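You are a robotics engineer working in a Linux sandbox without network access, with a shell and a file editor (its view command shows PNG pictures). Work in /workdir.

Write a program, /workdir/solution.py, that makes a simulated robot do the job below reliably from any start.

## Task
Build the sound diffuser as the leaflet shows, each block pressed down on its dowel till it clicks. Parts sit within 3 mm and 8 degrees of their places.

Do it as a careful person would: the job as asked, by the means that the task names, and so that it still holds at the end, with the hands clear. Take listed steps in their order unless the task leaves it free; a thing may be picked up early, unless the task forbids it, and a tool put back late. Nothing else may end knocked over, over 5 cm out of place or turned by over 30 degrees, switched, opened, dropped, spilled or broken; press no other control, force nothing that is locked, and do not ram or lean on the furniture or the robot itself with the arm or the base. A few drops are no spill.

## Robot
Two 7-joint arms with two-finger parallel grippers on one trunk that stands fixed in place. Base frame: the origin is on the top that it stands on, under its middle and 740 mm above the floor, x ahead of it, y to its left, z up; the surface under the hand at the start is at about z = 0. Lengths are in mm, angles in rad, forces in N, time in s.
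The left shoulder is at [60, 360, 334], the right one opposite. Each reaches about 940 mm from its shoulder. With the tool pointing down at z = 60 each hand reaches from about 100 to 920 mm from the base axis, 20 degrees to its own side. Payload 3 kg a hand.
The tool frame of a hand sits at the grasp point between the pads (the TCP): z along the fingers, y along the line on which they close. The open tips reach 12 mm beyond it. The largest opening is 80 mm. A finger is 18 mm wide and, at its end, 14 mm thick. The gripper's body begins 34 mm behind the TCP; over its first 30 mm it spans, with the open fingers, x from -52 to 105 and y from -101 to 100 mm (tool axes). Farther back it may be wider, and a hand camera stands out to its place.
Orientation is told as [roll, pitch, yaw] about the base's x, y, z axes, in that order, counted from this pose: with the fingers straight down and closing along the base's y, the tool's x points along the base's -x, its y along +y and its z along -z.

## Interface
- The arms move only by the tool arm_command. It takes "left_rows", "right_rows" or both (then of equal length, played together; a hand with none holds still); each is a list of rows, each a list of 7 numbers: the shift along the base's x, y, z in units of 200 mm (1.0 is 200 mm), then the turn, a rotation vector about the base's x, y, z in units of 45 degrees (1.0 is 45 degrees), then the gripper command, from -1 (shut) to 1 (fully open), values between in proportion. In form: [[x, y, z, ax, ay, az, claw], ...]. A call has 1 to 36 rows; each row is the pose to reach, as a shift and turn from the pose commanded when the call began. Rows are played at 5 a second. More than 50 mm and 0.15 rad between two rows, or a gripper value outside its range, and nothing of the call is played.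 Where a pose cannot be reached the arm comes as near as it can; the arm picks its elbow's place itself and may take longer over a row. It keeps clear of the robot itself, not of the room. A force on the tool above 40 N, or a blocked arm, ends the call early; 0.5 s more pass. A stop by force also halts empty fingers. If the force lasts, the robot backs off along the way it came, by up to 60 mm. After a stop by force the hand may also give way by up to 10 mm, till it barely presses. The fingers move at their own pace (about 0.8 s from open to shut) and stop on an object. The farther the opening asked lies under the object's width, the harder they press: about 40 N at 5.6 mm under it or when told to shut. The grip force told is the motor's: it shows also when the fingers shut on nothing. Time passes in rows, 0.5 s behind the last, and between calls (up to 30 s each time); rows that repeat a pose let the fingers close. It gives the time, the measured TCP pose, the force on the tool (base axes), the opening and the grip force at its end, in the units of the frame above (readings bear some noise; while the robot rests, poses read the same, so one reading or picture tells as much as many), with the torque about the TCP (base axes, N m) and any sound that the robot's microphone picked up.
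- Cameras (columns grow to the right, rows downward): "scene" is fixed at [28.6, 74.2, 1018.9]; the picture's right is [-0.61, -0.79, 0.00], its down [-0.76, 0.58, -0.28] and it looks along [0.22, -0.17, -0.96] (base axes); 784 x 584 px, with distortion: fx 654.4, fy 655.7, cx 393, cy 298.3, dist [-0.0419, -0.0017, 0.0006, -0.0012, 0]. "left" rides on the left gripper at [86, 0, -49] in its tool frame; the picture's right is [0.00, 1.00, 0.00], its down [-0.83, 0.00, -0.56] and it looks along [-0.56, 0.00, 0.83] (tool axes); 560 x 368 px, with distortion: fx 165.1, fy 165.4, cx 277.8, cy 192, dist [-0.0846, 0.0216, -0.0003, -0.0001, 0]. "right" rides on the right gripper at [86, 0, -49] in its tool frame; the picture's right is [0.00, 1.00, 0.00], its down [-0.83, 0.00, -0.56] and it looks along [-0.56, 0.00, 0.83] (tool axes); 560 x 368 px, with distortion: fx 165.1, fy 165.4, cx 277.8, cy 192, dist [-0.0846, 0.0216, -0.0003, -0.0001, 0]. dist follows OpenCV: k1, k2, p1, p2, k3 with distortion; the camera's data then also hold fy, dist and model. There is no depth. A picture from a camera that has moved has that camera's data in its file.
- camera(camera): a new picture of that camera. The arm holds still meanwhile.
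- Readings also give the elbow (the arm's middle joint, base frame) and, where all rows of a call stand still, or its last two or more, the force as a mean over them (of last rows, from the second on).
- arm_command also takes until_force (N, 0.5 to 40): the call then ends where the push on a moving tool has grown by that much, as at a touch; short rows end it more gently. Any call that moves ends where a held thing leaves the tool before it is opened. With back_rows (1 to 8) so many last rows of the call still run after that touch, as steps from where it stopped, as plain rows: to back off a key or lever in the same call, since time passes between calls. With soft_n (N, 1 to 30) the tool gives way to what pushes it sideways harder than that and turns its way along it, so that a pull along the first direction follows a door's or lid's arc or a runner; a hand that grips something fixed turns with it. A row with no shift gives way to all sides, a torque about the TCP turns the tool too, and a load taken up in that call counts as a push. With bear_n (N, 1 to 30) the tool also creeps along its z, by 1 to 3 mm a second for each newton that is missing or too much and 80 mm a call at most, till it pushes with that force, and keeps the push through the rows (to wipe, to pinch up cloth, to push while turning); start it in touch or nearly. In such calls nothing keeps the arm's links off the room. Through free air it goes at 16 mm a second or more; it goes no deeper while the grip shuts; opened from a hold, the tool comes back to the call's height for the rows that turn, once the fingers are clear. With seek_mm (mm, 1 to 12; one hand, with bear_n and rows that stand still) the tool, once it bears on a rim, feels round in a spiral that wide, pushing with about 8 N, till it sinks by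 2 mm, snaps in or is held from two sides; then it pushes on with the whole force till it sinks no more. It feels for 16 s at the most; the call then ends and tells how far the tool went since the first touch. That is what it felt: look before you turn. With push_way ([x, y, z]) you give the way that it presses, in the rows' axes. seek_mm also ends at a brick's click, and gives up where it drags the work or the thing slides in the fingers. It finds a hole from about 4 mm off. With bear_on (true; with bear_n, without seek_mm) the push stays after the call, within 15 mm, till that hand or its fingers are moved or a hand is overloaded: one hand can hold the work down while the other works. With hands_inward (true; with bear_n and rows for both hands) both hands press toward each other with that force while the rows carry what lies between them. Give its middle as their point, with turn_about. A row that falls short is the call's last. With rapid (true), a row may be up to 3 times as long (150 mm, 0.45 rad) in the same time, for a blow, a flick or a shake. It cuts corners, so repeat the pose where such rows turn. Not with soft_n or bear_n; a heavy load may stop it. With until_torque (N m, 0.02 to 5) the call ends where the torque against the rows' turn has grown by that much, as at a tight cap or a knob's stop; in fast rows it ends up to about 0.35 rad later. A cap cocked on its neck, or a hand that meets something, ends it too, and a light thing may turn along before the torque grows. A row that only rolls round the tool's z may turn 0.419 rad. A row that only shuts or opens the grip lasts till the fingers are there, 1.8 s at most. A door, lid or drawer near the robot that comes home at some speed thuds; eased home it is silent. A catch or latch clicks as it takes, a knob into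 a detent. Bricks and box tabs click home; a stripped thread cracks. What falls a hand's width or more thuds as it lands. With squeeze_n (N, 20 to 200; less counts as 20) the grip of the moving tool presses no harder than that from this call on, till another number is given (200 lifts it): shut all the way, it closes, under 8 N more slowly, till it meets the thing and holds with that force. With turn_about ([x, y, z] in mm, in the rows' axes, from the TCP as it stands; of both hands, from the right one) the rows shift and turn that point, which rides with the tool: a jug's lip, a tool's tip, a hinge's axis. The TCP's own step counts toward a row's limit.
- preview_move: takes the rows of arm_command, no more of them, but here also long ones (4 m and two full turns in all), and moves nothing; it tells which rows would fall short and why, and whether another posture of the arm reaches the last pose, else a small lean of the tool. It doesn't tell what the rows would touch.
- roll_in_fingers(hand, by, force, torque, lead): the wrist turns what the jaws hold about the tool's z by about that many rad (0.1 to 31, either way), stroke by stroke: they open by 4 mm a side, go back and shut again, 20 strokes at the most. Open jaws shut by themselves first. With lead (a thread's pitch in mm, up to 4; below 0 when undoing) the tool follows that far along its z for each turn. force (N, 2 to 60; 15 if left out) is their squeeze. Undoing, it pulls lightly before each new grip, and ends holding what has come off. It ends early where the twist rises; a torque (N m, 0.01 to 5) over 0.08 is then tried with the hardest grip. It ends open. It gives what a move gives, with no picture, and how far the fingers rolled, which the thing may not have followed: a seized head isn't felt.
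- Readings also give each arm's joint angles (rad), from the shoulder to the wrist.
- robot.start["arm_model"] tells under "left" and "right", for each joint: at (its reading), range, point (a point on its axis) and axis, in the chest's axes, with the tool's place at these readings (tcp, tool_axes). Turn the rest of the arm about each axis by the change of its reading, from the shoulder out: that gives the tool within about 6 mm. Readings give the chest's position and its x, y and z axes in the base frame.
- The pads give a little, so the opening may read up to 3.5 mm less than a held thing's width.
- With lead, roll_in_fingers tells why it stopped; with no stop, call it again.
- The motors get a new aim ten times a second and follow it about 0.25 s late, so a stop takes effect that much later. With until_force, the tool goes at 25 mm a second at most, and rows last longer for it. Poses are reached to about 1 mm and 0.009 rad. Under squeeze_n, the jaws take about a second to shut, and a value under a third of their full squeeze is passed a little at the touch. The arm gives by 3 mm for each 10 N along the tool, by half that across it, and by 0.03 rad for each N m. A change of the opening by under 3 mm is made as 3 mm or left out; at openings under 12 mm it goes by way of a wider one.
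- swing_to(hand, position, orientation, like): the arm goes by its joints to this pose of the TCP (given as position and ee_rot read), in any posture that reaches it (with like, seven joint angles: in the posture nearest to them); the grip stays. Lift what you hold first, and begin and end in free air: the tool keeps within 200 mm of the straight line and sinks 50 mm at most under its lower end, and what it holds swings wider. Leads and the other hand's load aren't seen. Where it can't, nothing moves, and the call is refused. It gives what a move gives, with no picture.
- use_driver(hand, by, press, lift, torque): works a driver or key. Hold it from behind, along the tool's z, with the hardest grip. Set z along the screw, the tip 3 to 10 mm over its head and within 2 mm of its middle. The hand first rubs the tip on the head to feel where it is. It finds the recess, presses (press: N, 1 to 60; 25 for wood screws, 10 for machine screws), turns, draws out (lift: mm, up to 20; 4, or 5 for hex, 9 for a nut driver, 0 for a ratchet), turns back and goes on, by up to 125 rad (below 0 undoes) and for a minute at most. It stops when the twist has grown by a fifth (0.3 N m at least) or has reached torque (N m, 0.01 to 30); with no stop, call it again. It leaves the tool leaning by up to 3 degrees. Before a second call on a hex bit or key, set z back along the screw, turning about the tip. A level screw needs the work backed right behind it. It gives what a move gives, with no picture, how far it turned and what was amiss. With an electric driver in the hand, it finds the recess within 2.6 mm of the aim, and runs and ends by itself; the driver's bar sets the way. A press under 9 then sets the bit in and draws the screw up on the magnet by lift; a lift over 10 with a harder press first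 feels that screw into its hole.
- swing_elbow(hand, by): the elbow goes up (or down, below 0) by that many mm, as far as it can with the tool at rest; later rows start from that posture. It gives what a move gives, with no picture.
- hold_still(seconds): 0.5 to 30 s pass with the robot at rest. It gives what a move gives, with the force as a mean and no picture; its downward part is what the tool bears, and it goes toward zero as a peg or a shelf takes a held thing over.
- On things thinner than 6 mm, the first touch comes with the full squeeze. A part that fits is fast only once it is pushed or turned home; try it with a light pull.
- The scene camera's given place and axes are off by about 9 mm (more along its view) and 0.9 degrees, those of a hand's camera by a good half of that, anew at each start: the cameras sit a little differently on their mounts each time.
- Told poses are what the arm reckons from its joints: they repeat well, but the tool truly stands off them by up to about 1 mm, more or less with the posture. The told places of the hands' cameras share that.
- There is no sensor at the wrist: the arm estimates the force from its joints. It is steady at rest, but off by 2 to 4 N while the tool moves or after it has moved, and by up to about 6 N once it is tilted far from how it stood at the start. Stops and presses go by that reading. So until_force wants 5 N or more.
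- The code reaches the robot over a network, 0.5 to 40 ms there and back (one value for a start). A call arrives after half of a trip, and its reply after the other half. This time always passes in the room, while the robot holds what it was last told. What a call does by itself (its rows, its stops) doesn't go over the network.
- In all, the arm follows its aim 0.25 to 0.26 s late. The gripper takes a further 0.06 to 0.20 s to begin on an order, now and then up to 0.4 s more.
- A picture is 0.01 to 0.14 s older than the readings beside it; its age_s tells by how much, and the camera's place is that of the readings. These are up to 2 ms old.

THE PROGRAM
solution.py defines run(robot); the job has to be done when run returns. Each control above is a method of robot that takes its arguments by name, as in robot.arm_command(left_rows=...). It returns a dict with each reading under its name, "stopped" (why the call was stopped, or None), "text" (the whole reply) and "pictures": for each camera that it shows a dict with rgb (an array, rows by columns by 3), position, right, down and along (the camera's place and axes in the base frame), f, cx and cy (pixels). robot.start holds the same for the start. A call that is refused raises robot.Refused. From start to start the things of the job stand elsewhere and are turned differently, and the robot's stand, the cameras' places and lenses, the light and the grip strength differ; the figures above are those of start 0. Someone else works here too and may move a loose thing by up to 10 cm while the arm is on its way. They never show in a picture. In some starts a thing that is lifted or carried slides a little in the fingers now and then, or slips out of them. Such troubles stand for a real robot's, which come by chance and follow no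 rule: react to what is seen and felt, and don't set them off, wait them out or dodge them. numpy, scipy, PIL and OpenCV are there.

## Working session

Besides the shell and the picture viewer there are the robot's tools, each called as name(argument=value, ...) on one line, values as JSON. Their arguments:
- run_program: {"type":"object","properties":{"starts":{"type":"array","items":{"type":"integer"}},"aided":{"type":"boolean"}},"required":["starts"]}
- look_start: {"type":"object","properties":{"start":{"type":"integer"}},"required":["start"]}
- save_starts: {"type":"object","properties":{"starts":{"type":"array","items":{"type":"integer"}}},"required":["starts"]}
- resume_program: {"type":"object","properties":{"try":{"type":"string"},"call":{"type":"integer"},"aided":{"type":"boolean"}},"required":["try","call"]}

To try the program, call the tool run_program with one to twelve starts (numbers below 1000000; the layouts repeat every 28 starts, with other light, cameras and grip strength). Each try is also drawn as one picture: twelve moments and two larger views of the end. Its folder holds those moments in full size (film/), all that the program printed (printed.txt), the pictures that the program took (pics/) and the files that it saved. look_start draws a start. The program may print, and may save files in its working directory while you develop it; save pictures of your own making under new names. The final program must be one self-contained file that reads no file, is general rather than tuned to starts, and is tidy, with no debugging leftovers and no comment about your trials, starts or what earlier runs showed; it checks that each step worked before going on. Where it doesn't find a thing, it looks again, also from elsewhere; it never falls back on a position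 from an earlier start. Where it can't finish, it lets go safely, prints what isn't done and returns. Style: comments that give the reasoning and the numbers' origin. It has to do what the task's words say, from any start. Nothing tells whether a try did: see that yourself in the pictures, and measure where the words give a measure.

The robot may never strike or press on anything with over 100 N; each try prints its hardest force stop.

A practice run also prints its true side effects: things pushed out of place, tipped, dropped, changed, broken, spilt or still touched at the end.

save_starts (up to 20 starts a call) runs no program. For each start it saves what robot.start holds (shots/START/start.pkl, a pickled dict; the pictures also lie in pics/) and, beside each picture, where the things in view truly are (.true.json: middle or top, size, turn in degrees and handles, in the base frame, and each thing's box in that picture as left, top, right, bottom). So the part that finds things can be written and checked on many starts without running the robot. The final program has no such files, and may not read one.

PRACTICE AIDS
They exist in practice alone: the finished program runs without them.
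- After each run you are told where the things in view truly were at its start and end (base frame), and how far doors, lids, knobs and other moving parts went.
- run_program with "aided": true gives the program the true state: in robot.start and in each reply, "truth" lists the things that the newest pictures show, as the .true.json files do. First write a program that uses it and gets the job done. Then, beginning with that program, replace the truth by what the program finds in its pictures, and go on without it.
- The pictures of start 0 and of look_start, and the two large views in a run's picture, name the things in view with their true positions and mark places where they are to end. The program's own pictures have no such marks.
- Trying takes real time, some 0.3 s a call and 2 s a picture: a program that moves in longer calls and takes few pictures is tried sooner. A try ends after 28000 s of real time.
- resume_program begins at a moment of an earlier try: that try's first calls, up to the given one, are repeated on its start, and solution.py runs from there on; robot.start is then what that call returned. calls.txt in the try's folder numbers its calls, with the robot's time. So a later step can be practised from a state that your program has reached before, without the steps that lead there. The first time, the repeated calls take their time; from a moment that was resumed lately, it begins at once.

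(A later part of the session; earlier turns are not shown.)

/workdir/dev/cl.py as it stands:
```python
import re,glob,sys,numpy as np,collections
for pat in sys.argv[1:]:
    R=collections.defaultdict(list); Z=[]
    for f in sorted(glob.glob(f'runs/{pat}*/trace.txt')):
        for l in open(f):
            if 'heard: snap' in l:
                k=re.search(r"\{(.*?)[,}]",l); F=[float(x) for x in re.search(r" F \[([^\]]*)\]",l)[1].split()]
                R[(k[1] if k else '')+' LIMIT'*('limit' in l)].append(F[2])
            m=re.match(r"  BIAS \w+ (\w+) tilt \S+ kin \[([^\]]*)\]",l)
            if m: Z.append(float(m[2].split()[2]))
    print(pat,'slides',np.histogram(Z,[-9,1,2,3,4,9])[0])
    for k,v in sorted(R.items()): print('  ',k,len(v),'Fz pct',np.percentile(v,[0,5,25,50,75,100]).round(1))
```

View /workdir/runs/026_start33/film.png

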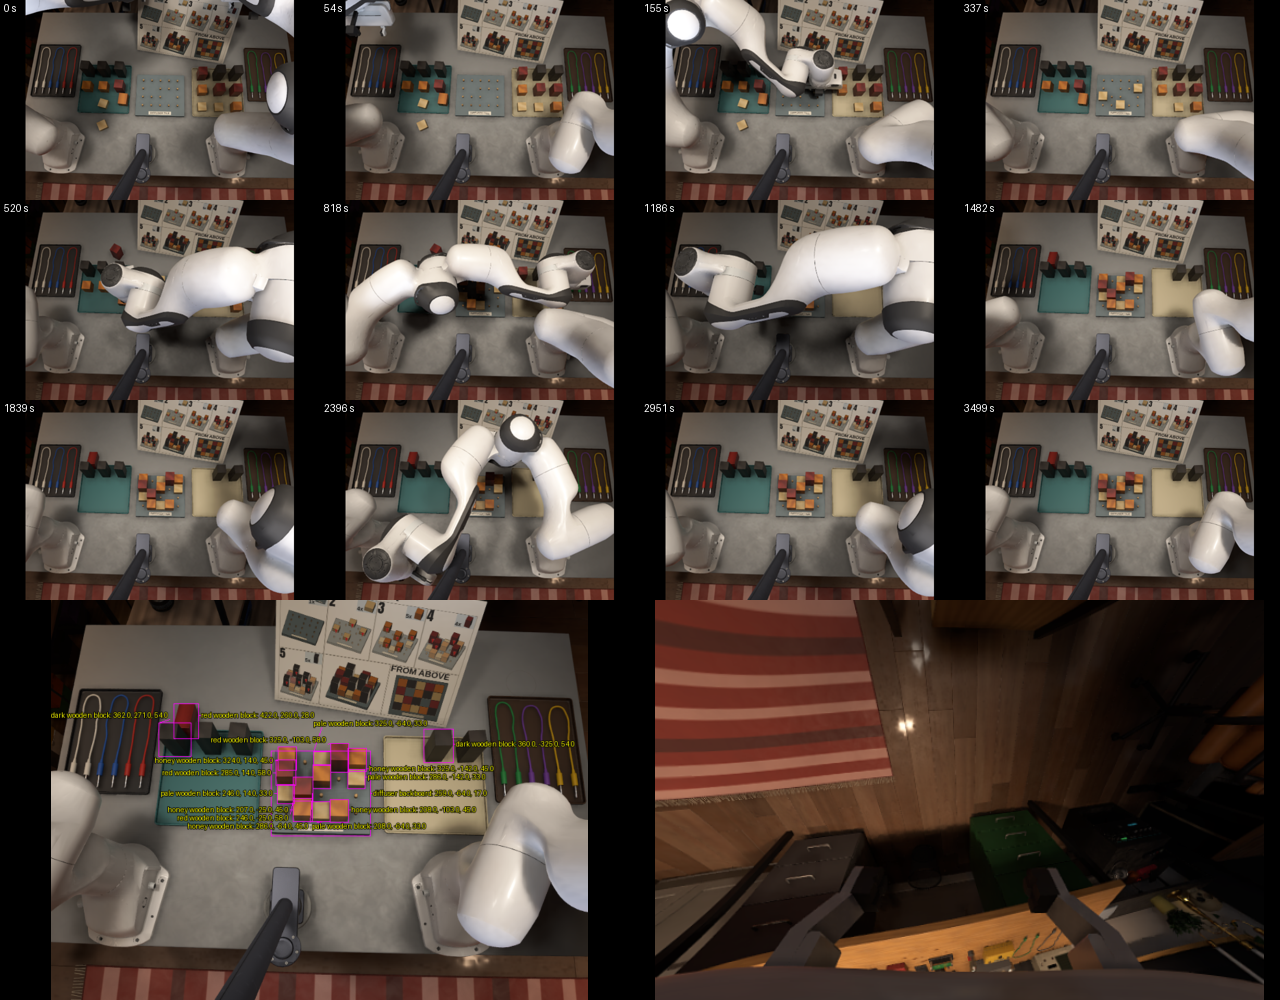

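```bash
cd /workdir; python dev/cl.py '026'; grep -n -E "^(MOVE|TROUBLE|STOCK|  tumbled|  lost|EXC)" runs/026_start33/trace.txt | cut -c1-260 | sed -n 1,200p | tail -n 75
```

```text
026 slides [201   8   1   0   0]
    1 Fz pct [0.6 0.6 0.6 0.6 0.6 0.6]
   'bear_n': 16 10 Fz pct [0.4 0.5 1.  1.6 2.1 2.6]
   'bear_n': 21 169 Fz pct [12.  15.3 18.  19.3 20.7 25. ]
   'bear_n': 21 LIMIT 3 Fz pct [-8.5 -8.2 -7.  -5.4  0.5  6.5]
   'bear_n': 25 14 Fz pct [20.6 21.5 22.7 24.  24.8 28.9]
   'until_force': 12 14 Fz pct [-4.8 -4.7 -4.2 -3.2 -2.   0.4]
   'until_force': 16 3 Fz pct [-2.5 -2.5 -2.3 -2.1 -1.2 -0.4]
1048:  tumbled red pics 243 n 10 [464.35 255.06 143.47] 130 -> [422.15 259.88  27.11] tilt 75 lean 15 score 0.68 11s TRUE d [-0.15  0.12  0.89] tilt 75
1062:  tumbled red pics 247 n 14 [ 46.39 586.54  21.29] 45 -> [ 26.5  593.75  25.99] tilt 90 lean 0 score 0.08 9s TRUE d [ 395.5  -333.75    2.01] tilt 75
1075:  tumbled red pics 253 n 20 [464.35 255.06 143.47] 130 -> [422.19 260.17  27.36] tilt 74 lean 16 score 0.66 14s TRUE d [-0.19 -0.17  0.64] tilt 75
1089:  tumbled red pics 257 n 24 [ -41.62 -564.4    39.72] 45 -> [ -94.1  -588.97   86.56] tilt 90 lean 29 score 0.16 8s TRUE d [419.1  485.97 -29.06] tilt 0
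1090:  tumbled red pics 257 n 24 [464.35 255.06 143.47] 130 -> [422.19 260.17  27.36] tilt 74 lean 16 score 0.66 12s TRUE d [-0.19 -0.17  0.64] tilt 75
1101:  tumbled red pics 258 n 25 [-50.2  172.47  39.52] 45 -> [-79.29 146.92 106.37] tilt 90 lean 10 score 0.47 8s TRUE d [ 325.29 -171.92  -48.87] tilt 0
1102:STOCK [0, 0, 0, 0] 25 110s d(360,-325,52)0.72/2.8 d(366,269,53)0.60/2.8 d(360,-400,51)0.59/1.7 d(365,194,54)0.57/3.8 d(365,120,54)0.56/5.5 r(-79,146,106)L0.47/0.4
1113:TROUBLE a red block is no longer where it was
1129:  lost [('red', array([-79., 147., 106.]))]
1130:  tumbled red pics 264 n 4 [-79.29 146.92 106.37] 130 -> [-121.7   155.62   25.67] tilt 90 lean 0 score 0.41 6s TRUE d [ 367.7  -180.62   31.83] tilt 0
1141:  tumbled red pics 268 n 8 [424.3  263.26  20.86] 45 -> [422.12 259.9   27.1 ] tilt 75 lean 15 score 0.66 8s TRUE d [-0.12  0.1   0.9 ] tilt 75
1146:  tumbled red pics 270 n 10 [-79.29 146.92 106.37] 130 -> [-115.19  117.16   33.39] tilt 90 lean 1 score 0.41 9s TRUE d [ 361.19 -142.16   24.11] tilt 0
1157:  tumbled red pics 272 n 12 [-115.19  117.16   33.39] 45 -> [-148.98   99.5    50.12] tilt 13 lean 13 score 0.35 7s TRUE d [ 394.98 -124.5     7.38] tilt 0
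1170:  tumbled red pics 278 n 18 [-79.29 146.92 106.37] 130 -> [-170.28   66.93   20.85] tilt 85 lean 7 score 0.42 7s TRUE d [416.28 -91.93  36.65] tilt 0
1179:  tumbled red pics 282 n 22 [-34.38 599.52  20.56] 45 -> [-68.92 621.73  16.67] tilt 90 lean 0 score 0.18 7s TRUE d [ 490.92 -361.73   11.33] tilt 75
1180:  tumbled red pics 282 n 22 [-79.29 146.92 106.37] 130 -> [-170.31   66.94   20.52] tilt 85 lean 7 score 0.42 9s TRUE d [416.31 -91.94  36.98] tilt 0
1188:  tumbled red pics 282 n 22 [-170.31   66.94   20.52] 45 -> [-170.3    66.94   20.68] tilt 85 lean 7 score 0.42 7s TRUE d [416.3  -91.94  36.82] tilt 0
1189:STOCK [0, 0, 1, 0] 22 98s d(360,-325,52)0.72/2.8 d(366,269,53)0.60/2.8 d(360,-400,51)0.59/1.7 d(365,194,54)0.57/3.8 d(365,120,54)0.56/5.5
1190:TROUBLE no red block can be taken
1206:  lost [('red', array([-79., 147., 106.]))]
1207:  tumbled red pics 286 n 4 [-79.29 146.92 106.37] 130 -> [-112.13  116.98   32.24] tilt 48 lean 42 score 0.47 6s TRUE d [ 358.13 -141.98   25.26] tilt 0
1220:  tumbled red pics 288 n 6 [-112.13  116.98   32.24] 45 -> [-108.69  116.84   40.97] tilt 30 lean 30 score 0.29 7s TRUE d [ 354.69 -141.84   16.53] tilt 0
1228:  tumbled red pics 290 n 8 [-79.29 146.92 106.37] 130 -> [-157.93  203.7    73.32] tilt 40 lean 40 score 0.33 8s TRUE d [ 403.93 -228.7   -15.82] tilt 0
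1239:  tumbled red pics 294 n 12 [424.36 263.35  20.56] 45 -> [422.22 259.73  27.05] tilt 75 lean 15 score 0.65 8s TRUE d [-0.22  0.27  0.95] tilt 75
1255:  tumbled red pics 300 n 18 [-79.29 146.92 106.37] 130 -> [-153.2   211.49   60.56] tilt 39 lean 39 score 0.42 7s TRUE d [ 399.2  -236.49   -3.06] tilt 0
1264:  tumbled red pics 304 n 22 [-38.49 599.38  20.54] 45 -> [-99.65 598.27  71.28] tilt 9 lean 9 score 0.22 8s TRUE d [ 521.65 -338.27  -43.28] tilt 75
1265:  tumbled red pics 304 n 22 [-79.29 146.92 106.37] 130 -> [-31.09 120.75 180.29] tilt 32 lean 32 score 0.35 9s TRUE d [ 277.09 -145.75 -122.79] tilt 0
1274:  tumbled red pics 305 n 23 [-31.09 120.75 180.29] 45 -> [-43.92 118.63 180.08] tilt 73 lean 32 score 0.36 8s TRUE d [ 289.92 -143.63 -122.58] tilt 0
1275:STOCK [0, 0, 1, 0] 23 93s d(360,-325,52)0.72/2.8 d(366,269,53)0.60/2.8 d(360,-400,51)0.59/1.7 d(365,194,54)0.57/3.8 d(365,120,54)0.56/5.5
1276:TROUBLE no red block can be taken
1292:  lost [('red', array([-79., 147., 106.]))]
1293:  tumbled red pics 309 n 4 [-79.29 146.92 106.37] 130 -> [-103.69  116.43   43.07] tilt 53 lean 37 score 0.47 6s TRUE d [ 349.69 -141.43   14.43] tilt 0
1306:  tumbled red pics 311 n 6 [-103.69  116.43   43.07] 45 -> [-47.38 125.2  185.75] tilt 90 lean 0 score 0.35 7s TRUE d [ 293.38 -150.2  -128.25] tilt 0
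1314:  tumbled red pics 313 n 8 [-79.29 146.92 106.37] 130 -> [-45.27 139.08 178.87] tilt 90 lean 34 score 0.39 9s TRUE d [ 291.27 -164.08 -121.37] tilt 0
1325:  tumbled red pics 317 n 12 [423.64 262.82  20.92] 45 -> [422.22 259.81  27.24] tilt 75 lean 15 score 0.63 7s TRUE d [-0.22  0.19  0.76] tilt 75
1341:  tumbled red pics 323 n 18 [-79.29 146.92 106.37] 130 -> [-24.31 106.82 180.79] tilt 25 lean 25 score 0.37 9s TRUE d [ 270.31 -131.82 -123.29] tilt 0
1350:  tumbled red pics 327 n 22 [-35.06 599.31  20.6 ] 45 -> [-102.24  615.8    51.76] tilt 11 lean 11 score 0.24 6s TRUE d [ 524.24 -355.8   -23.76] tilt 75
1351:  tumbled red pics 327 n 22 [-79.29 146.92 106.37] 130 -> [-39.28 131.84 189.88] tilt 64 lean 43 score 0.33 9s TRUE d [ 285.28 -156.84 -132.38] tilt 0
1359:  tumbled red pics 328 n 23 [-39.28 131.84 189.88] 45 -> [-46.59 139.15 178.75] tilt 90 lean 34 score 0.40 6s TRUE d [ 292.59 -164.15 -121.25] tilt 0
1360:STOCK [0, 0, 1, 0] 23 89s d(360,-325,52)0.72/2.8 d(366,269,53)0.60/2.8 d(360,-400,51)0.59/1.7 d(365,194,54)0.57/3.8 d(365,120,54)0.56/5.5
1361:TROUBLE no red block can be taken
1377:  lost [('red', array([-79., 147., 106.]))]
1378:  tumbled red pics 332 n 4 [-79.29 146.92 106.37] 130 -> [-114.44  154.79   34.41] tilt 90 lean 0 score 0.44 6s TRUE d [ 360.44 -179.79   23.09] tilt 0
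1399:  tumbled red pics 334 n 6 [-114.44  154.79   34.41] 45 -> [-164.13  148.89  100.9 ] tilt 90 lean 25 score 0.43 7s TRUE d [ 410.13 -173.89  -43.4 ] tilt 0
1407:  tumbled red pics 336 n 8 [-79.29 146.92 106.37] 130 -> [-171.15  157.71   37.95] tilt 85 lean 11 score 0.37 8s TRUE d [ 417.15 -182.71   19.55] tilt 0
1418:  tumbled red pics 340 n 12 [423.84 263.14  21.05] 45 -> [422.59 259.77  27.03] tilt 75 lean 15 score 0.64 6s TRUE d [-0.59  0.23  0.97] tilt 75
1434:  tumbled red pics 346 n 18 [-79.29 146.92 106.37] 130 -> [-172.54  185.1    20.85] tilt 87 lean 24 score 0.45 8s TRUE d [ 418.54 -210.1    36.65] tilt 0
1443:  tumbled red pics 350 n 22 [-25.82 599.14  20.6 ] 45 -> [ 17.28 580.7  185.38] tilt 77 lean 21 score 0.25 7s TRUE d [ 404.72 -320.7  -157.38] tilt 75
1444:  tumbled red pics 350 n 22 [-79.29 146.92 106.37] 130 -> [-172.38  106.49   18.97] tilt 85 lean 8 score 0.44 8s TRUE d [ 418.38 -131.49   38.53] tilt 0
1453:  tumbled red pics 350 n 22 [-172.38  106.49   18.97] 45 -> [-172.56  106.64   17.61] tilt 85 lean 9 score 0.44 6s TRUE d [ 418.56 -131.64   39.89] tilt 0
1454:STOCK [0, 0, 1, 0] 22 88s d(360,-325,52)0.72/2.8 d(366,269,53)0.60/2.8 d(360,-400,51)0.59/1.7 d(365,194,54)0.57/3.8 d(365,120,54)0.56/5.5
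1455:TROUBLE no red block can be taken
1471:  lost [('red', array([-79., 147., 106.]))]
1472:  tumbled red pics 354 n 4 [-79.29 146.92 106.37] 130 -> [-115.66  153.49   33.18] tilt 90 lean 0 score 0.42 6s TRUE d [ 361.66 -178.49   24.32] tilt 0
1483:  tumbled red pics 358 n 8 [424.34 263.15  21.  ] 45 -> [422.32 259.87  27.13] tilt 75 lean 15 score 0.63 7s TRUE d [-0.32  0.13  0.87] tilt 75
1488:  tumbled red pics 360 n 10 [-79.29 146.92 106.37] 130 -> [-116.33  153.49   32.42] tilt 90 lean 0 score 0.41 7s TRUE d [ 362.33 -178.49   25.08] tilt 0
1502:  tumbled red pics 362 n 12 [-116.33  153.49   32.42] 45 -> [-63.45 126.79 166.73] tilt 70 lean 37 score 0.35 6s TRUE d [ 309.45 -151.79 -109.23] tilt 0
1515:  tumbled red pics 368 n 18 [-79.29 146.92 106.37] 130 -> [-44.01  94.48 166.11] tilt 22 lean 22 score 0.40 8s TRUE d [ 290.01 -119.48 -108.61] tilt 0
1524:  tumbled red pics 372 n 22 [ -5.72 599.96  21.41] 45 -> [ 28.2  577.37 192.79] tilt 85 lean 9 score 0.37 6s TRUE d [ 393.8  -317.37 -164.79] tilt 75
1525:  tumbled red pics 372 n 22 [-79.29 146.92 106.37] 130 -> [-63.2  119.57 181.84] tilt 85 lean 26 score 0.41 8s TRUE d [ 309.2  -144.57 -124.34] tilt 0
1533:  tumbled red pics 373 n 23 [-63.2  119.57 181.84] 45 -> [-62.25 125.39 169.18] tilt 75 lean 34 score 0.38 6s TRUE d [ 308.25 -150.39 -111.68] tilt 0
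1534:STOCK [0, 0, 1, 0] 23 85s d(360,-325,52)0.72/2.8 d(366,269,53)0.60/2.8 d(360,-400,51)0.59/1.7 d(365,194,54)0.57/3.8 d(365,120,54)0.56/5.5
1535:TROUBLE no red block can be taken
1551:  lost [('red', array([-79., 147., 106.]))]
1552:  tumbled red pics 377 n 4 [-79.29 146.92 106.37] 130 -> [-106.3   116.45   39.82] tilt 53 lean 37 score 0.48 6s TRUE d [ 352.3  -141.45   17.68] tilt 0
1565:  tumbled red pics 379 n 6 [-106.3   116.45   39.82] 45 -> [-133.27  116.26   34.45] tilt 31 lean 31 score 0.28 8s TRUE d [ 379.27 -141.26   23.05] tilt 0
1573:  tumbled red pics 381 n 8 [-79.29 146.92 106.37] 130 -> [-46.02 128.53 184.72] tilt 90 lean 38 score 0.41 9s TRUE d [ 292.02 -153.53 -127.22] tilt 0
1584:  tumbled red pics 385 n 12 [423.9  262.93  21.39] 45 -> [422.26 259.66  26.89] tilt 75 lean 15 score 0.64 7s TRUE d [-0.26  0.34  1.11] tilt 75
1600:  tumbled red pics 391 n 18 [-79.29 146.92 106.37] 130 -> [-32.69 119.35 180.23] tilt 90 lean 27 score 0.37 8s TRUE d [ 278.69 -144.35 -122.73] tilt 0
1609:  tumbled red pics 395 n 22 [-30.7  599.85  20.49] 45 -> [-100.81  601.34   39.38] tilt 9 lean 9 score 0.25 7s TRUE d [ 522.81 -341.34  -11.38] tilt 75
1610:  tumbled red pics 395 n 22 [-79.29 146.92 106.37] 130 -> [-26.48 112.73 178.46] tilt 27 lean 27 score 0.40 10s TRUE d [ 272.48 -137.73 -120.96] tilt 0
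1620:  tumbled red pics 396 n 23 [-26.48 112.73 178.46] 45 -> [-47.59 143.48 170.18] tilt 90 lean 29 score 0.41 7s TRUE d [ 293.59 -168.48 -112.68] tilt 0
1621:STOCK [0, 0, 1, 0] 23 94s d(360,-325,52)0.72/2.8 d(366,269,53)0.60/2.8 d(360,-400,51)0.59/1.7 d(365,194,54)0.57/3.8 d(365,120,54)0.56/5.5
1622:TROUBLE no red block can be taken
1623:TROUBLE the red blocks could not all be put on
```

```bash
cd /workdir/src; cat d_plan.py
```

```text
# ---------------------------------------------------------------------------------------- planning

# The hand may tilt further with the camera going up (+) than with the camera going down (-). The pairs that
# are a quarter turn apart, such as 55 and -35 degrees, stand a lying block up.
TILTS = np.radians([0, 15, -15, 30, -30, -35, -40, 45, 50, 55, 60])
STEEPEST_PRESS = np.radians(20)     # with more tilt the hand's body would dip among the blocks on the board
MARGIN = 4.0                        # least gap between the hand and anything else; places are known to 1 mm
# The scene camera's mast is part of the robot and stands on its origin: foot, neck, plate and pole.
MAST = [Box([0, 0, 25], [100, 100, 50]), Box([0, 0, 70], [70, 70, 40]), Box([-25, 0, 107], [200, 56, 34]),
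        Box([-8, 0, 400], [60, 44, 560])]
# What stands beyond the bench's far edge isn't surveyed, so hand and wrist stay on this side of it.
BEYOND = Box([850, 0, 400], [400, 3000, 1600])


@dataclass(eq=False)
class Grip:
    arm: Arm
    block: Block
    pose: np.ndarray
    width: float        # of the block between the fingers; 0 if they only press on its top
    opening: float      # of the fingers on their way down
    put_tilt: float     # the tilt at which the block is level again, to be put down
    upright: bool       # whether it then has its hole at the bottom
    cost: float
    blockers: list      # loose blocks that stand in the hand's way

    @property
    def hold(self):
        return self.block.held_at(self.pose)

    @property
    def rank(self):
        """How many more grips it takes after this one till the block can go on its dowel."""
        return 2 if not self.upright else int(abs(self.put_tilt) > STEEPEST_PRESS)

    def poses_over(self, centres, yaws):
        """The tool's poses that hold the block level with its middle at the centres."""
        poses = np.c_[centres, yaws, np.zeros(len(yaws)), np.full(len(yaws), self.put_tilt)]
        poses[:, :3] -= tool_axes(poses) @ self.hold.centre
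        return self.arm.unwound(poses)


@dataclass(eq=False)
class Move:
    grip: Grip
    pose: np.ndarray        # of the tool where it lets go
    cell: int = None        # None if the block goes to a free spot
    way_in: list = None     # the waypoints from above the hand's present place to above the block
    way_on: list = None     # and from there to above its goal


def pose_for(hold, block, near):
    """The tool's pose at which the block in its fingers is just where the given block is."""
    axes = block.axes @ hold.axes.T
    angles = Rotation.from_matrix(axes @ DOWN).as_euler('ZXY')
    return np.r_[block.centre - axes @ hold.centre, near[3:] + wrap(angles - near[3:])]


class Bench:
    """What is known of the things on the bench, and the moves that are possible among them."""

    def __init__(self, arms):
        self.arms = arms
        self.board = None
        self.leaflet = []       # the sheet as a box, once it is found
        self.blocks = []        # the loose ones
        self.spots = np.zeros((0, 3))
        self.failed = []        # (arm, pose) at which a hand was refused or met something
        self.shunned = []       # boxes where a block found no flat place to rest, or could not be stood up
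        self.lost = []          # blocks as they were last seen, before they slipped or were struck off the list

    def fixed(self):
        board = [self.board.slab(), *self.board.dowels(), *self.board.blocks()] if self.board else []
        return MAST + [BEYOND] + self.leaflet + board

    def solids(self, but=None):
        """What may hide a block in the pictures. The mast's foot is left out: it is low, and rounder than its box."""
        columns = [Box([*arm.shoulder[:2], 200], [105, 105, 400]) for arm in self.arms]
        return [self.board.slab(), *self.board.blocks(), *self.leaflet, *MAST[1:], *columns, *self.others(but)]

    def could_be(self, block):
        """Whether there is room for a block that the pictures seem to show."""
        return block.bottom > -8 and all(box.gap(block) > -4 for box in self.solids())

    def raised(self, pose, parts):
        """The pose lifted, if need be, till the lowest of the parts is at the ceiling and above all blocks."""
        ceiling = max([CEILING] + [block.top + 15 for block in self.blocks])
        return pose + UP * max(0, ceiling - placed(parts, pose[None]).bottom.min())

    def lacks(self, kind):
        """How many blocks of this kind the plan still needs that aren't on the list."""
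        return len(self.board.open_cells(kind)) - sum(block.kind == kind for block in self.blocks)

    def strike_off(self, block):
        if block in self.blocks:
            self.blocks = self.others(block)
            self.lost.append(block)

    def others(self, block):
        return [other for other in self.blocks if other is not block]

    def gaps(self, hands, boxes):
        """The least gap between each hand and each box (hands by boxes)."""
        return np.array([box.gaps(hands).min(1) for box in boxes]).reshape(len(boxes), len(hands.centre)).T

    def within_reach(self, arm, poses):
        """Which poses the arm can take. The robot keeps 40 mm from its own columns, which are 60 mm in radius."""
        good, _, wrists = arm.solve(poses)
        hands = placed(gripper(56) + FITTINGS[:-1], poses)
        wrists = np.stack([wrists] + [poses[:, :3] - back * tool_axes(poses)[..., 2] for back in (130, 200, 250)], 1)
        for owner in self.arms:
            good &= np.linalg.norm((wrists - owner.shoulder)[..., :2], axis=-1).min(1) > 168
            for z in range(0, 400, 30):
                good &= hands.distance(np.r_[owner.shoulder[:2], z]).min(1) > 103
        for failed_arm, pose in self.failed:
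            good &= (failed_arm is not arm) | (np.abs(poses - pose) > [12, 12, 12, 0.1, 0.1, 0.07]).any(1)
        return good

    def open_above(self, arm, poses):
        """Which poses the arm can take, and rise from: the TCP goes up to about 60 mm over the ceiling."""
        high = poses + UP * (CEILING + 60 - poses[:, 2:3])
        return self.within_reach(arm, np.vstack([poses, (poses + high) / 2, high])).reshape(3, -1).all(0)

    def viewpoints(self, arm, place, side):
        """A few poses from which the camera sees the place from about that side (an angle), best first."""
        aside, radius, height, yaw, tilt = np.array(list(itertools.product(
            (0, 0.4, -0.4), (140, 80), (220, 290), np.arange(12) * np.pi / 6, (0, 0.44)))).T
        back = np.c_[radius * np.cos(side + aside), radius * np.sin(side + aside), height]
        poses = arm.unwound(np.c_[place + back, yaw, 0 * yaw, tilt])
        poses[:, :3] -= tool_axes(poses) @ CAMERA
        sight = -(unit(back)[:, None] @ tool_axes(poses))[:, 0]     # in the tool frame
        good = (sight @ CAMERA_AXIS > np.cos(0.65)) & (sight[:, 0] > -0.72)     # in the picture, short of the fingers
        good &= self.within_reach(arm, poses)
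        costs = np.abs(aside) + height / radius / 2 + np.abs(arm.twist(poses)) / 3 + np.abs(poses[:, 3] - arm.pose[3]) / 6
        clear = self.gaps(placed(OPEN_HAND, poses), self.fixed()).min(1) > 2 * MARGIN
        return [poses[k] for k in np.argsort(costs) if good[k] and clear[k]][:4]

    def grips(self, block, others, tilts=TILTS):
        """Every way to take the block by two of its sides that only loose blocks could hinder."""
        up = np.abs(block.axes[2]).argmax()
        top = block.axes[:, up] * np.sign(block.axes[2, up])
        grips = []
        for across, sign in itertools.product({0, 1, 2} - {up}, (1, -1)):
            width, closing = 2 * block.half[across], sign * block.axes[:, across]
            if width > 55:
                continue
            ahead = np.cross(closing, top)
            yaw, roll = np.arctan2(-closing[0], closing[1]), np.arcsin(closing[2])
            lean = np.arctan2(*(top @ turn(yaw, roll))[[0, 2]])
            flip = np.arctan2(-block.axes[:, 2] @ ahead, block.axes[:, 2] @ top)
            length, ways = block.half[3 - up - across], []
            for tilt in tilts:
                # Stand it up if the hand can turn so far; else keep it lying, or lay it down if it is upside down.
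                turns = [flip] * (across != 2) + ([0.0] if up != 2 else [np.pi / 2, -np.pi / 2])
                by = next((by for by in turns if TILTS.min() - 0.01 < tilt + by < TILTS.max() + 0.01), None)
                if by is None:
                    continue
                # The pads go 9 mm under the top, or 3 mm where the tips need the room. Along the block they go
                # in the middle or near an end, and for turning it over near the end that will be on top.
                over = abs(by) > 0.1
                shifts = -np.sign(by) * (length - np.array([10, 4])) if over else (0, length - 10, 10 - length)
                dip = placed(gripper(width) + FITTINGS, np.array([[0, 0, PADS * np.cos(tilt + by), 0, 0, tilt + by]])).bottom.min()
                for shift, depth in itertools.product(shifts, (9, 3)):
                    tcp = block.centre + top * (block.half[up] - depth) + ahead * shift + PADS * turn(yaw, roll, tilt + lean)[:, 2]
                    put_low = dip + (length + abs(shift) if over else 2 * block.half[up] - depth)
                    cost = abs(tilt) * 4 + 1.5 * (depth < 9) + abs(shift) / 6
                    ways.append(([*tcp, yaw, roll, tilt + lean], tilt + by, across != 2 and by == flip, put_low, cost))
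            if ways:
                grips += self.clear_grips(block, others, width, *map(np.array, zip(*ways)))
        return sorted(grips, key=lambda grip: grip.cost)

    def clear_grips(self, block, others, width, poses, put_tilts, upright, put_low, costs):
        reach = {arm: self.open_above(arm, arm.unwound(poses)) for arm in self.arms}
        grips = []
        for slack in (16, 8):   # the opening beyond the block's width: ample, or narrow where room is short
            hands = placed(gripper(width + slack) + FITTINGS, poses)
            fixed, loose = self.gaps(hands, self.fixed()).min(1), self.gaps(hands, others)
            low = np.minimum(hands.bottom.min(1), put_low + min(block.bottom, 4))
            clear = (fixed > MARGIN) & (low > min(block.bottom, 4) + MARGIN) & (block.gaps(hands)[:, 4:].min(1) > MARGIN)
            for arm in self.arms:
                for k in np.flatnonzero(clear & reach[arm]):
                    pose = arm.unwound(poses[k])
                    gap = min([fixed[k], *loose[k][loose[k] > MARGIN]])
                    # Tight gaps cost, and so do parts below 16 mm, which might meet the rim of a tray.
                    cost = (costs[k] + 1.5 * (slack < 16) + max(0, 12 - gap) / 2 + max(0, 16 - low[k]) / 2
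                            + abs(arm.twist(pose)) / 2 + np.linalg.norm(pose[:2] - arm.shoulder[:2]) / 300)
                    blockers = [other for other, apart in zip(others, loose[k]) if apart <= MARGIN]
                    grips.append(Grip(arm, block, pose, width, width + slack, put_tilts[k], upright[k], cost, blockers))
        return grips

    def room(self, grip, poses, slack):
        """The hand's least gap where it lets go at these poses; negative where the arm doesn't reach."""
        hands = placed(gripper(grip.width + slack) + FITTINGS, poses)
        gaps = np.minimum(self.gaps(hands, self.fixed() + self.others(grip.block)).min(1), hands.bottom.min(1))
        clear = gaps > MARGIN
        if clear.any():
            gaps[clear] = np.where(self.open_above(grip.arm, poses[clear]), gaps[clear], -1)
        return gaps

    def onto_board(self, grip):
        """The moves that take the gripped block onto one of its dowels, best first."""
        board = self.board
        if board.threaded(grip.block) is not None:
            return [Move(grip, grip.pose, board.threaded(grip.block))]
        shafts = {cell: board.carried(Box(CELLS[cell], [SIDE, SIDE, 600])) for cell in board.open_cells(grip.block.kind)}
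        cells = np.repeat([cell for cell in shafts if all(shafts[cell].gap(b) > 0 for b in self.others(grip.block))], 4)
        if not len(cells):
            return []
        yaws = board.place[2] + np.arange(len(cells)) * np.pi / 2
        poses = grip.poses_over(np.array([board.block(cell).centre for cell in cells]), yaws)
        gaps = self.room(grip, poses, 4)
        costs = (np.abs(poses[:, 3] - grip.pose[3]) + np.abs(grip.arm.twist(poses))) / 2 + np.maximum(0, 7 - gaps)
        costs += np.linalg.norm(poses[:, :2] - grip.pose[:2], axis=1) / 200
        return [Move(grip, poses[k], int(cells[k])) for k in np.argsort(costs) if gaps[k] > MARGIN][:3]

    def resting_places(self, level, others, clear_of):
        """Where the middle of a level block could be: on up to 12 spots of the bench, then on 4 seated blocks."""
        radius, tall = np.linalg.norm(np.abs(level.axes[:2]) @ level.half), level.top - level.bottom
        lids = np.reshape([block.lid().centre for block in self.board.blocks() if clear_of is None], (-1, 3))
        for feet, count in ((self.spots * [1, 1, 0], 12), (lids, 4)):
            free = np.min([np.where(box.top > feet[:, 2] + 1, box.distance(feet), np.inf)
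                           for box in self.fixed() + self.shunned + others]
                          + [part.distance(feet + [0, 0, tall]) for part in clear_of or []], 0) - radius
            # Room around a spot counts up to 50 mm, and a tall block wants more towards the board. Near the board
            # is better, too, but not between the arms' columns, where each arm is in the other's way.
            to_board = self.board.slab().distance(feet)
            room = np.minimum(np.minimum(free, to_board - tall), 50)
            order = np.argsort(to_board / 15 + np.maximum(0, 130 - feet[:, 0]) / 3 - room)
            feet = feet[order[free[order] > 10]]
            while len(feet) and count:
                yield feet[0] + [0, 0, tall / 2]
                feet, count = feet[np.linalg.norm(feet - feet[0], axis=1) > 45], count - 1

    def onto_spots(self, grip, clear_of=None, to_stand=False):
        """Moves to a place where the block is free for an upright hand, or for one that is to stand it up."""
        others = self.others(grip.block)
        level = grip.hold.carried(np.zeros(3), tool_axes(np.r_[0, 0, 0, 0, 0, grip.put_tilt]))
        tilts, count = (TILTS[np.abs(TILTS) > 0.5], 8) if to_stand else (TILTS[:1], 2)
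        moves = []
        for number, place in enumerate(self.resting_places(level, others + [grip.block] * to_stand, clear_of)):
            poses = grip.poses_over(np.tile(place, (12, 1)), np.arange(12) * np.pi / 6)
            gaps = self.room(grip, poses, 16)
            costs = np.abs(grip.arm.twist(poses)) + np.abs(poses[:, 3] - grip.pose[3]) / 2 + np.maximum(0, 15 - gaps) / 2
            for k in [k for k in np.argsort(costs) if gaps[k] > MARGIN][:count]:
                there = grip.hold.carried(poses[k, :3], tool_axes(poses[k]))
                onward = [g.cost for g in self.grips(there, others, tilts) if g.upright >= to_stand and not g.blockers]
                if onward:
                    moves.append((number + costs[k] / 2 + onward[0], Move(grip, poses[k])))
            if len(moves) > 3 or moves and number > 10:
                break
        return [move for _, move in sorted(moves, key=lambda entry: entry[0])][:3]

    def moves(self, blocks, clear_of=None, depth=2):
        """The moves that bring one of the blocks nearer to its dowel, best first.

        With clear_of, a list of boxes, the blocks are only to be put aside, where they don't meet those.
        """
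        aside = clear_of is not None
        grips = [grip for block in blocks for grip in self.grips(block, self.others(block))]
        # A block that needs a second grip anyway goes first, while the board beside it is still low.
        easy = {grip.block for grip in grips if grip.rank == 0}
        free = sorted((grip for grip in grips if not grip.blockers),    # and changing arms takes time
                      key=lambda g: (g.block in easy, g.rank, g.cost + 2 * (g.arm.facing is not None)))
        searched = []
        for grip in free:
            sort = grip.arm, grip.block, grip.put_tilt, grip.upright
            if grip.rank == 0 and not aside:
                yield from self.onto_board(grip)
            elif searched.count(sort) < 2:
                searched.append(sort)
                yield from self.onto_spots(grip, clear_of, to_stand=not grip.upright and not aside)
        # Failing that, it is a gain to bring a block that is awkward to get at into the open,
        plain = {grip.block for grip in free if abs(grip.pose[5]) < 0.1 and grip.put_tilt == 0}
        for grip in [grip for grip in free if grip.block not in plain and not aside][:4]:
            yield from self.onto_spots(grip)
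        # or to take away the blocks that are in the hand's way.
        cleared = []
        for grip in sorted(grips, key=lambda g: (len(g.blockers) + g.rank, g.cost)):
            if depth and grip.blockers and grip.blockers not in cleared and len(cleared) < 4:
                cleared.append(grip.blockers)
                hand = [part.carried(grip.pose[:3], tool_axes(grip.pose)) for part in gripper(grip.opening) + FITTINGS]
                yield from self.moves(grip.blockers, hand, depth - 1)

    def can_grip(self, block, others):
        return not all(grip.blockers for grip in self.grips(block, others))

    def drags(self, blocks):
        """The last resort: moves with shut fingers on a low block's top, that draw it to where it can be gripped.

        The hand is tilted, since flat tips would jam if the block rocks. The tips slide on the block about as much
        as the block on the bench, so a stroke ends after 45 mm, before they slide off; the next one is planned anew.
        """
        yaws, tilts, aheads = np.array(list(itertools.product(
            np.arange(24) * np.pi / 12, (0.35, -0.35, -0.6, 0.7, 1.05), (0, 7)))).T
        poses = np.c_[np.zeros((len(yaws), 3)), yaws, 0 * yaws, tilts]
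        poses[:, :3] = np.outer(9 * np.sin(np.abs(tilts)), UP[:3]) - 12 * tool_axes(poses)[..., 2]   # the tips' edge
        poses[:, :3] += (aheads * np.sign(tilts))[:, None] * turn(yaws)[..., 0]     # near a column, off the middle
        stuck = [block for block in blocks if block.top - block.bottom < 60 and not self.can_grip(block, self.others(block))]
        for distance, block, way in itertools.product((25, 50, 100), stuck, RING @ turn(self.board.place[2]).T):
            others, shift = self.others(block), np.r_[45 * way, 0, 0, 0]
            path = [block.carried(share * distance * way, np.eye(3)) for share in (0.25, 0.5, 0.75, 1)]
            if (any(box.gap(on) < min(box.gap(block) - 1, 2) for box in self.fixed() + others for on in path)
                    or not self.can_grip(path[-1], others)):
                continue
            for arm in self.arms:
                starts = arm.unwound(poses + np.r_[block.lid().centre, 0, 0, 0])
                grips = [Grip(arm, block, pose, 0, 0, pose[5], False, 0, []) for pose in starts]
                gaps = np.minimum(self.room(grips[0], starts, 0), self.room(grips[0], starts + shift, 0))
                costs = 8 * np.abs(tilts) + aheads + np.abs(arm.twist(starts)) + np.maximum(0, 12 - gaps) / 2
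                yield from [Move(grips[k], starts[k] + shift) for k in np.argsort(costs) if gaps[k] > MARGIN][:3]

    def route(self, arm, start, goal, parts):
        """Waypoints from above the start to above the goal, or None: straight, or in a bow ahead of the robot."""
        first, last = self.raised(start, parts), self.raised(goal, parts)
        for leave, enter in ((0, 0), (0, 270), (270, 0), (270, 270), (0, 370), (370, 0), (370, 270), (270, 370), (370, 370)):
            bow = [np.r_[x, pose[1:]] for x, pose in ((leave, first), (enter, last)) if x]
            poses = spaced([first, *bow, last], 25, 0.15)
            if (self.gaps(placed(parts, poses), self.fixed() + self.blocks).min() > MARGIN
                    and self.within_reach(arm, poses[2:]).all()):    # where the hand stands, it can stand
                return [first, *bow, last]
        return None
```

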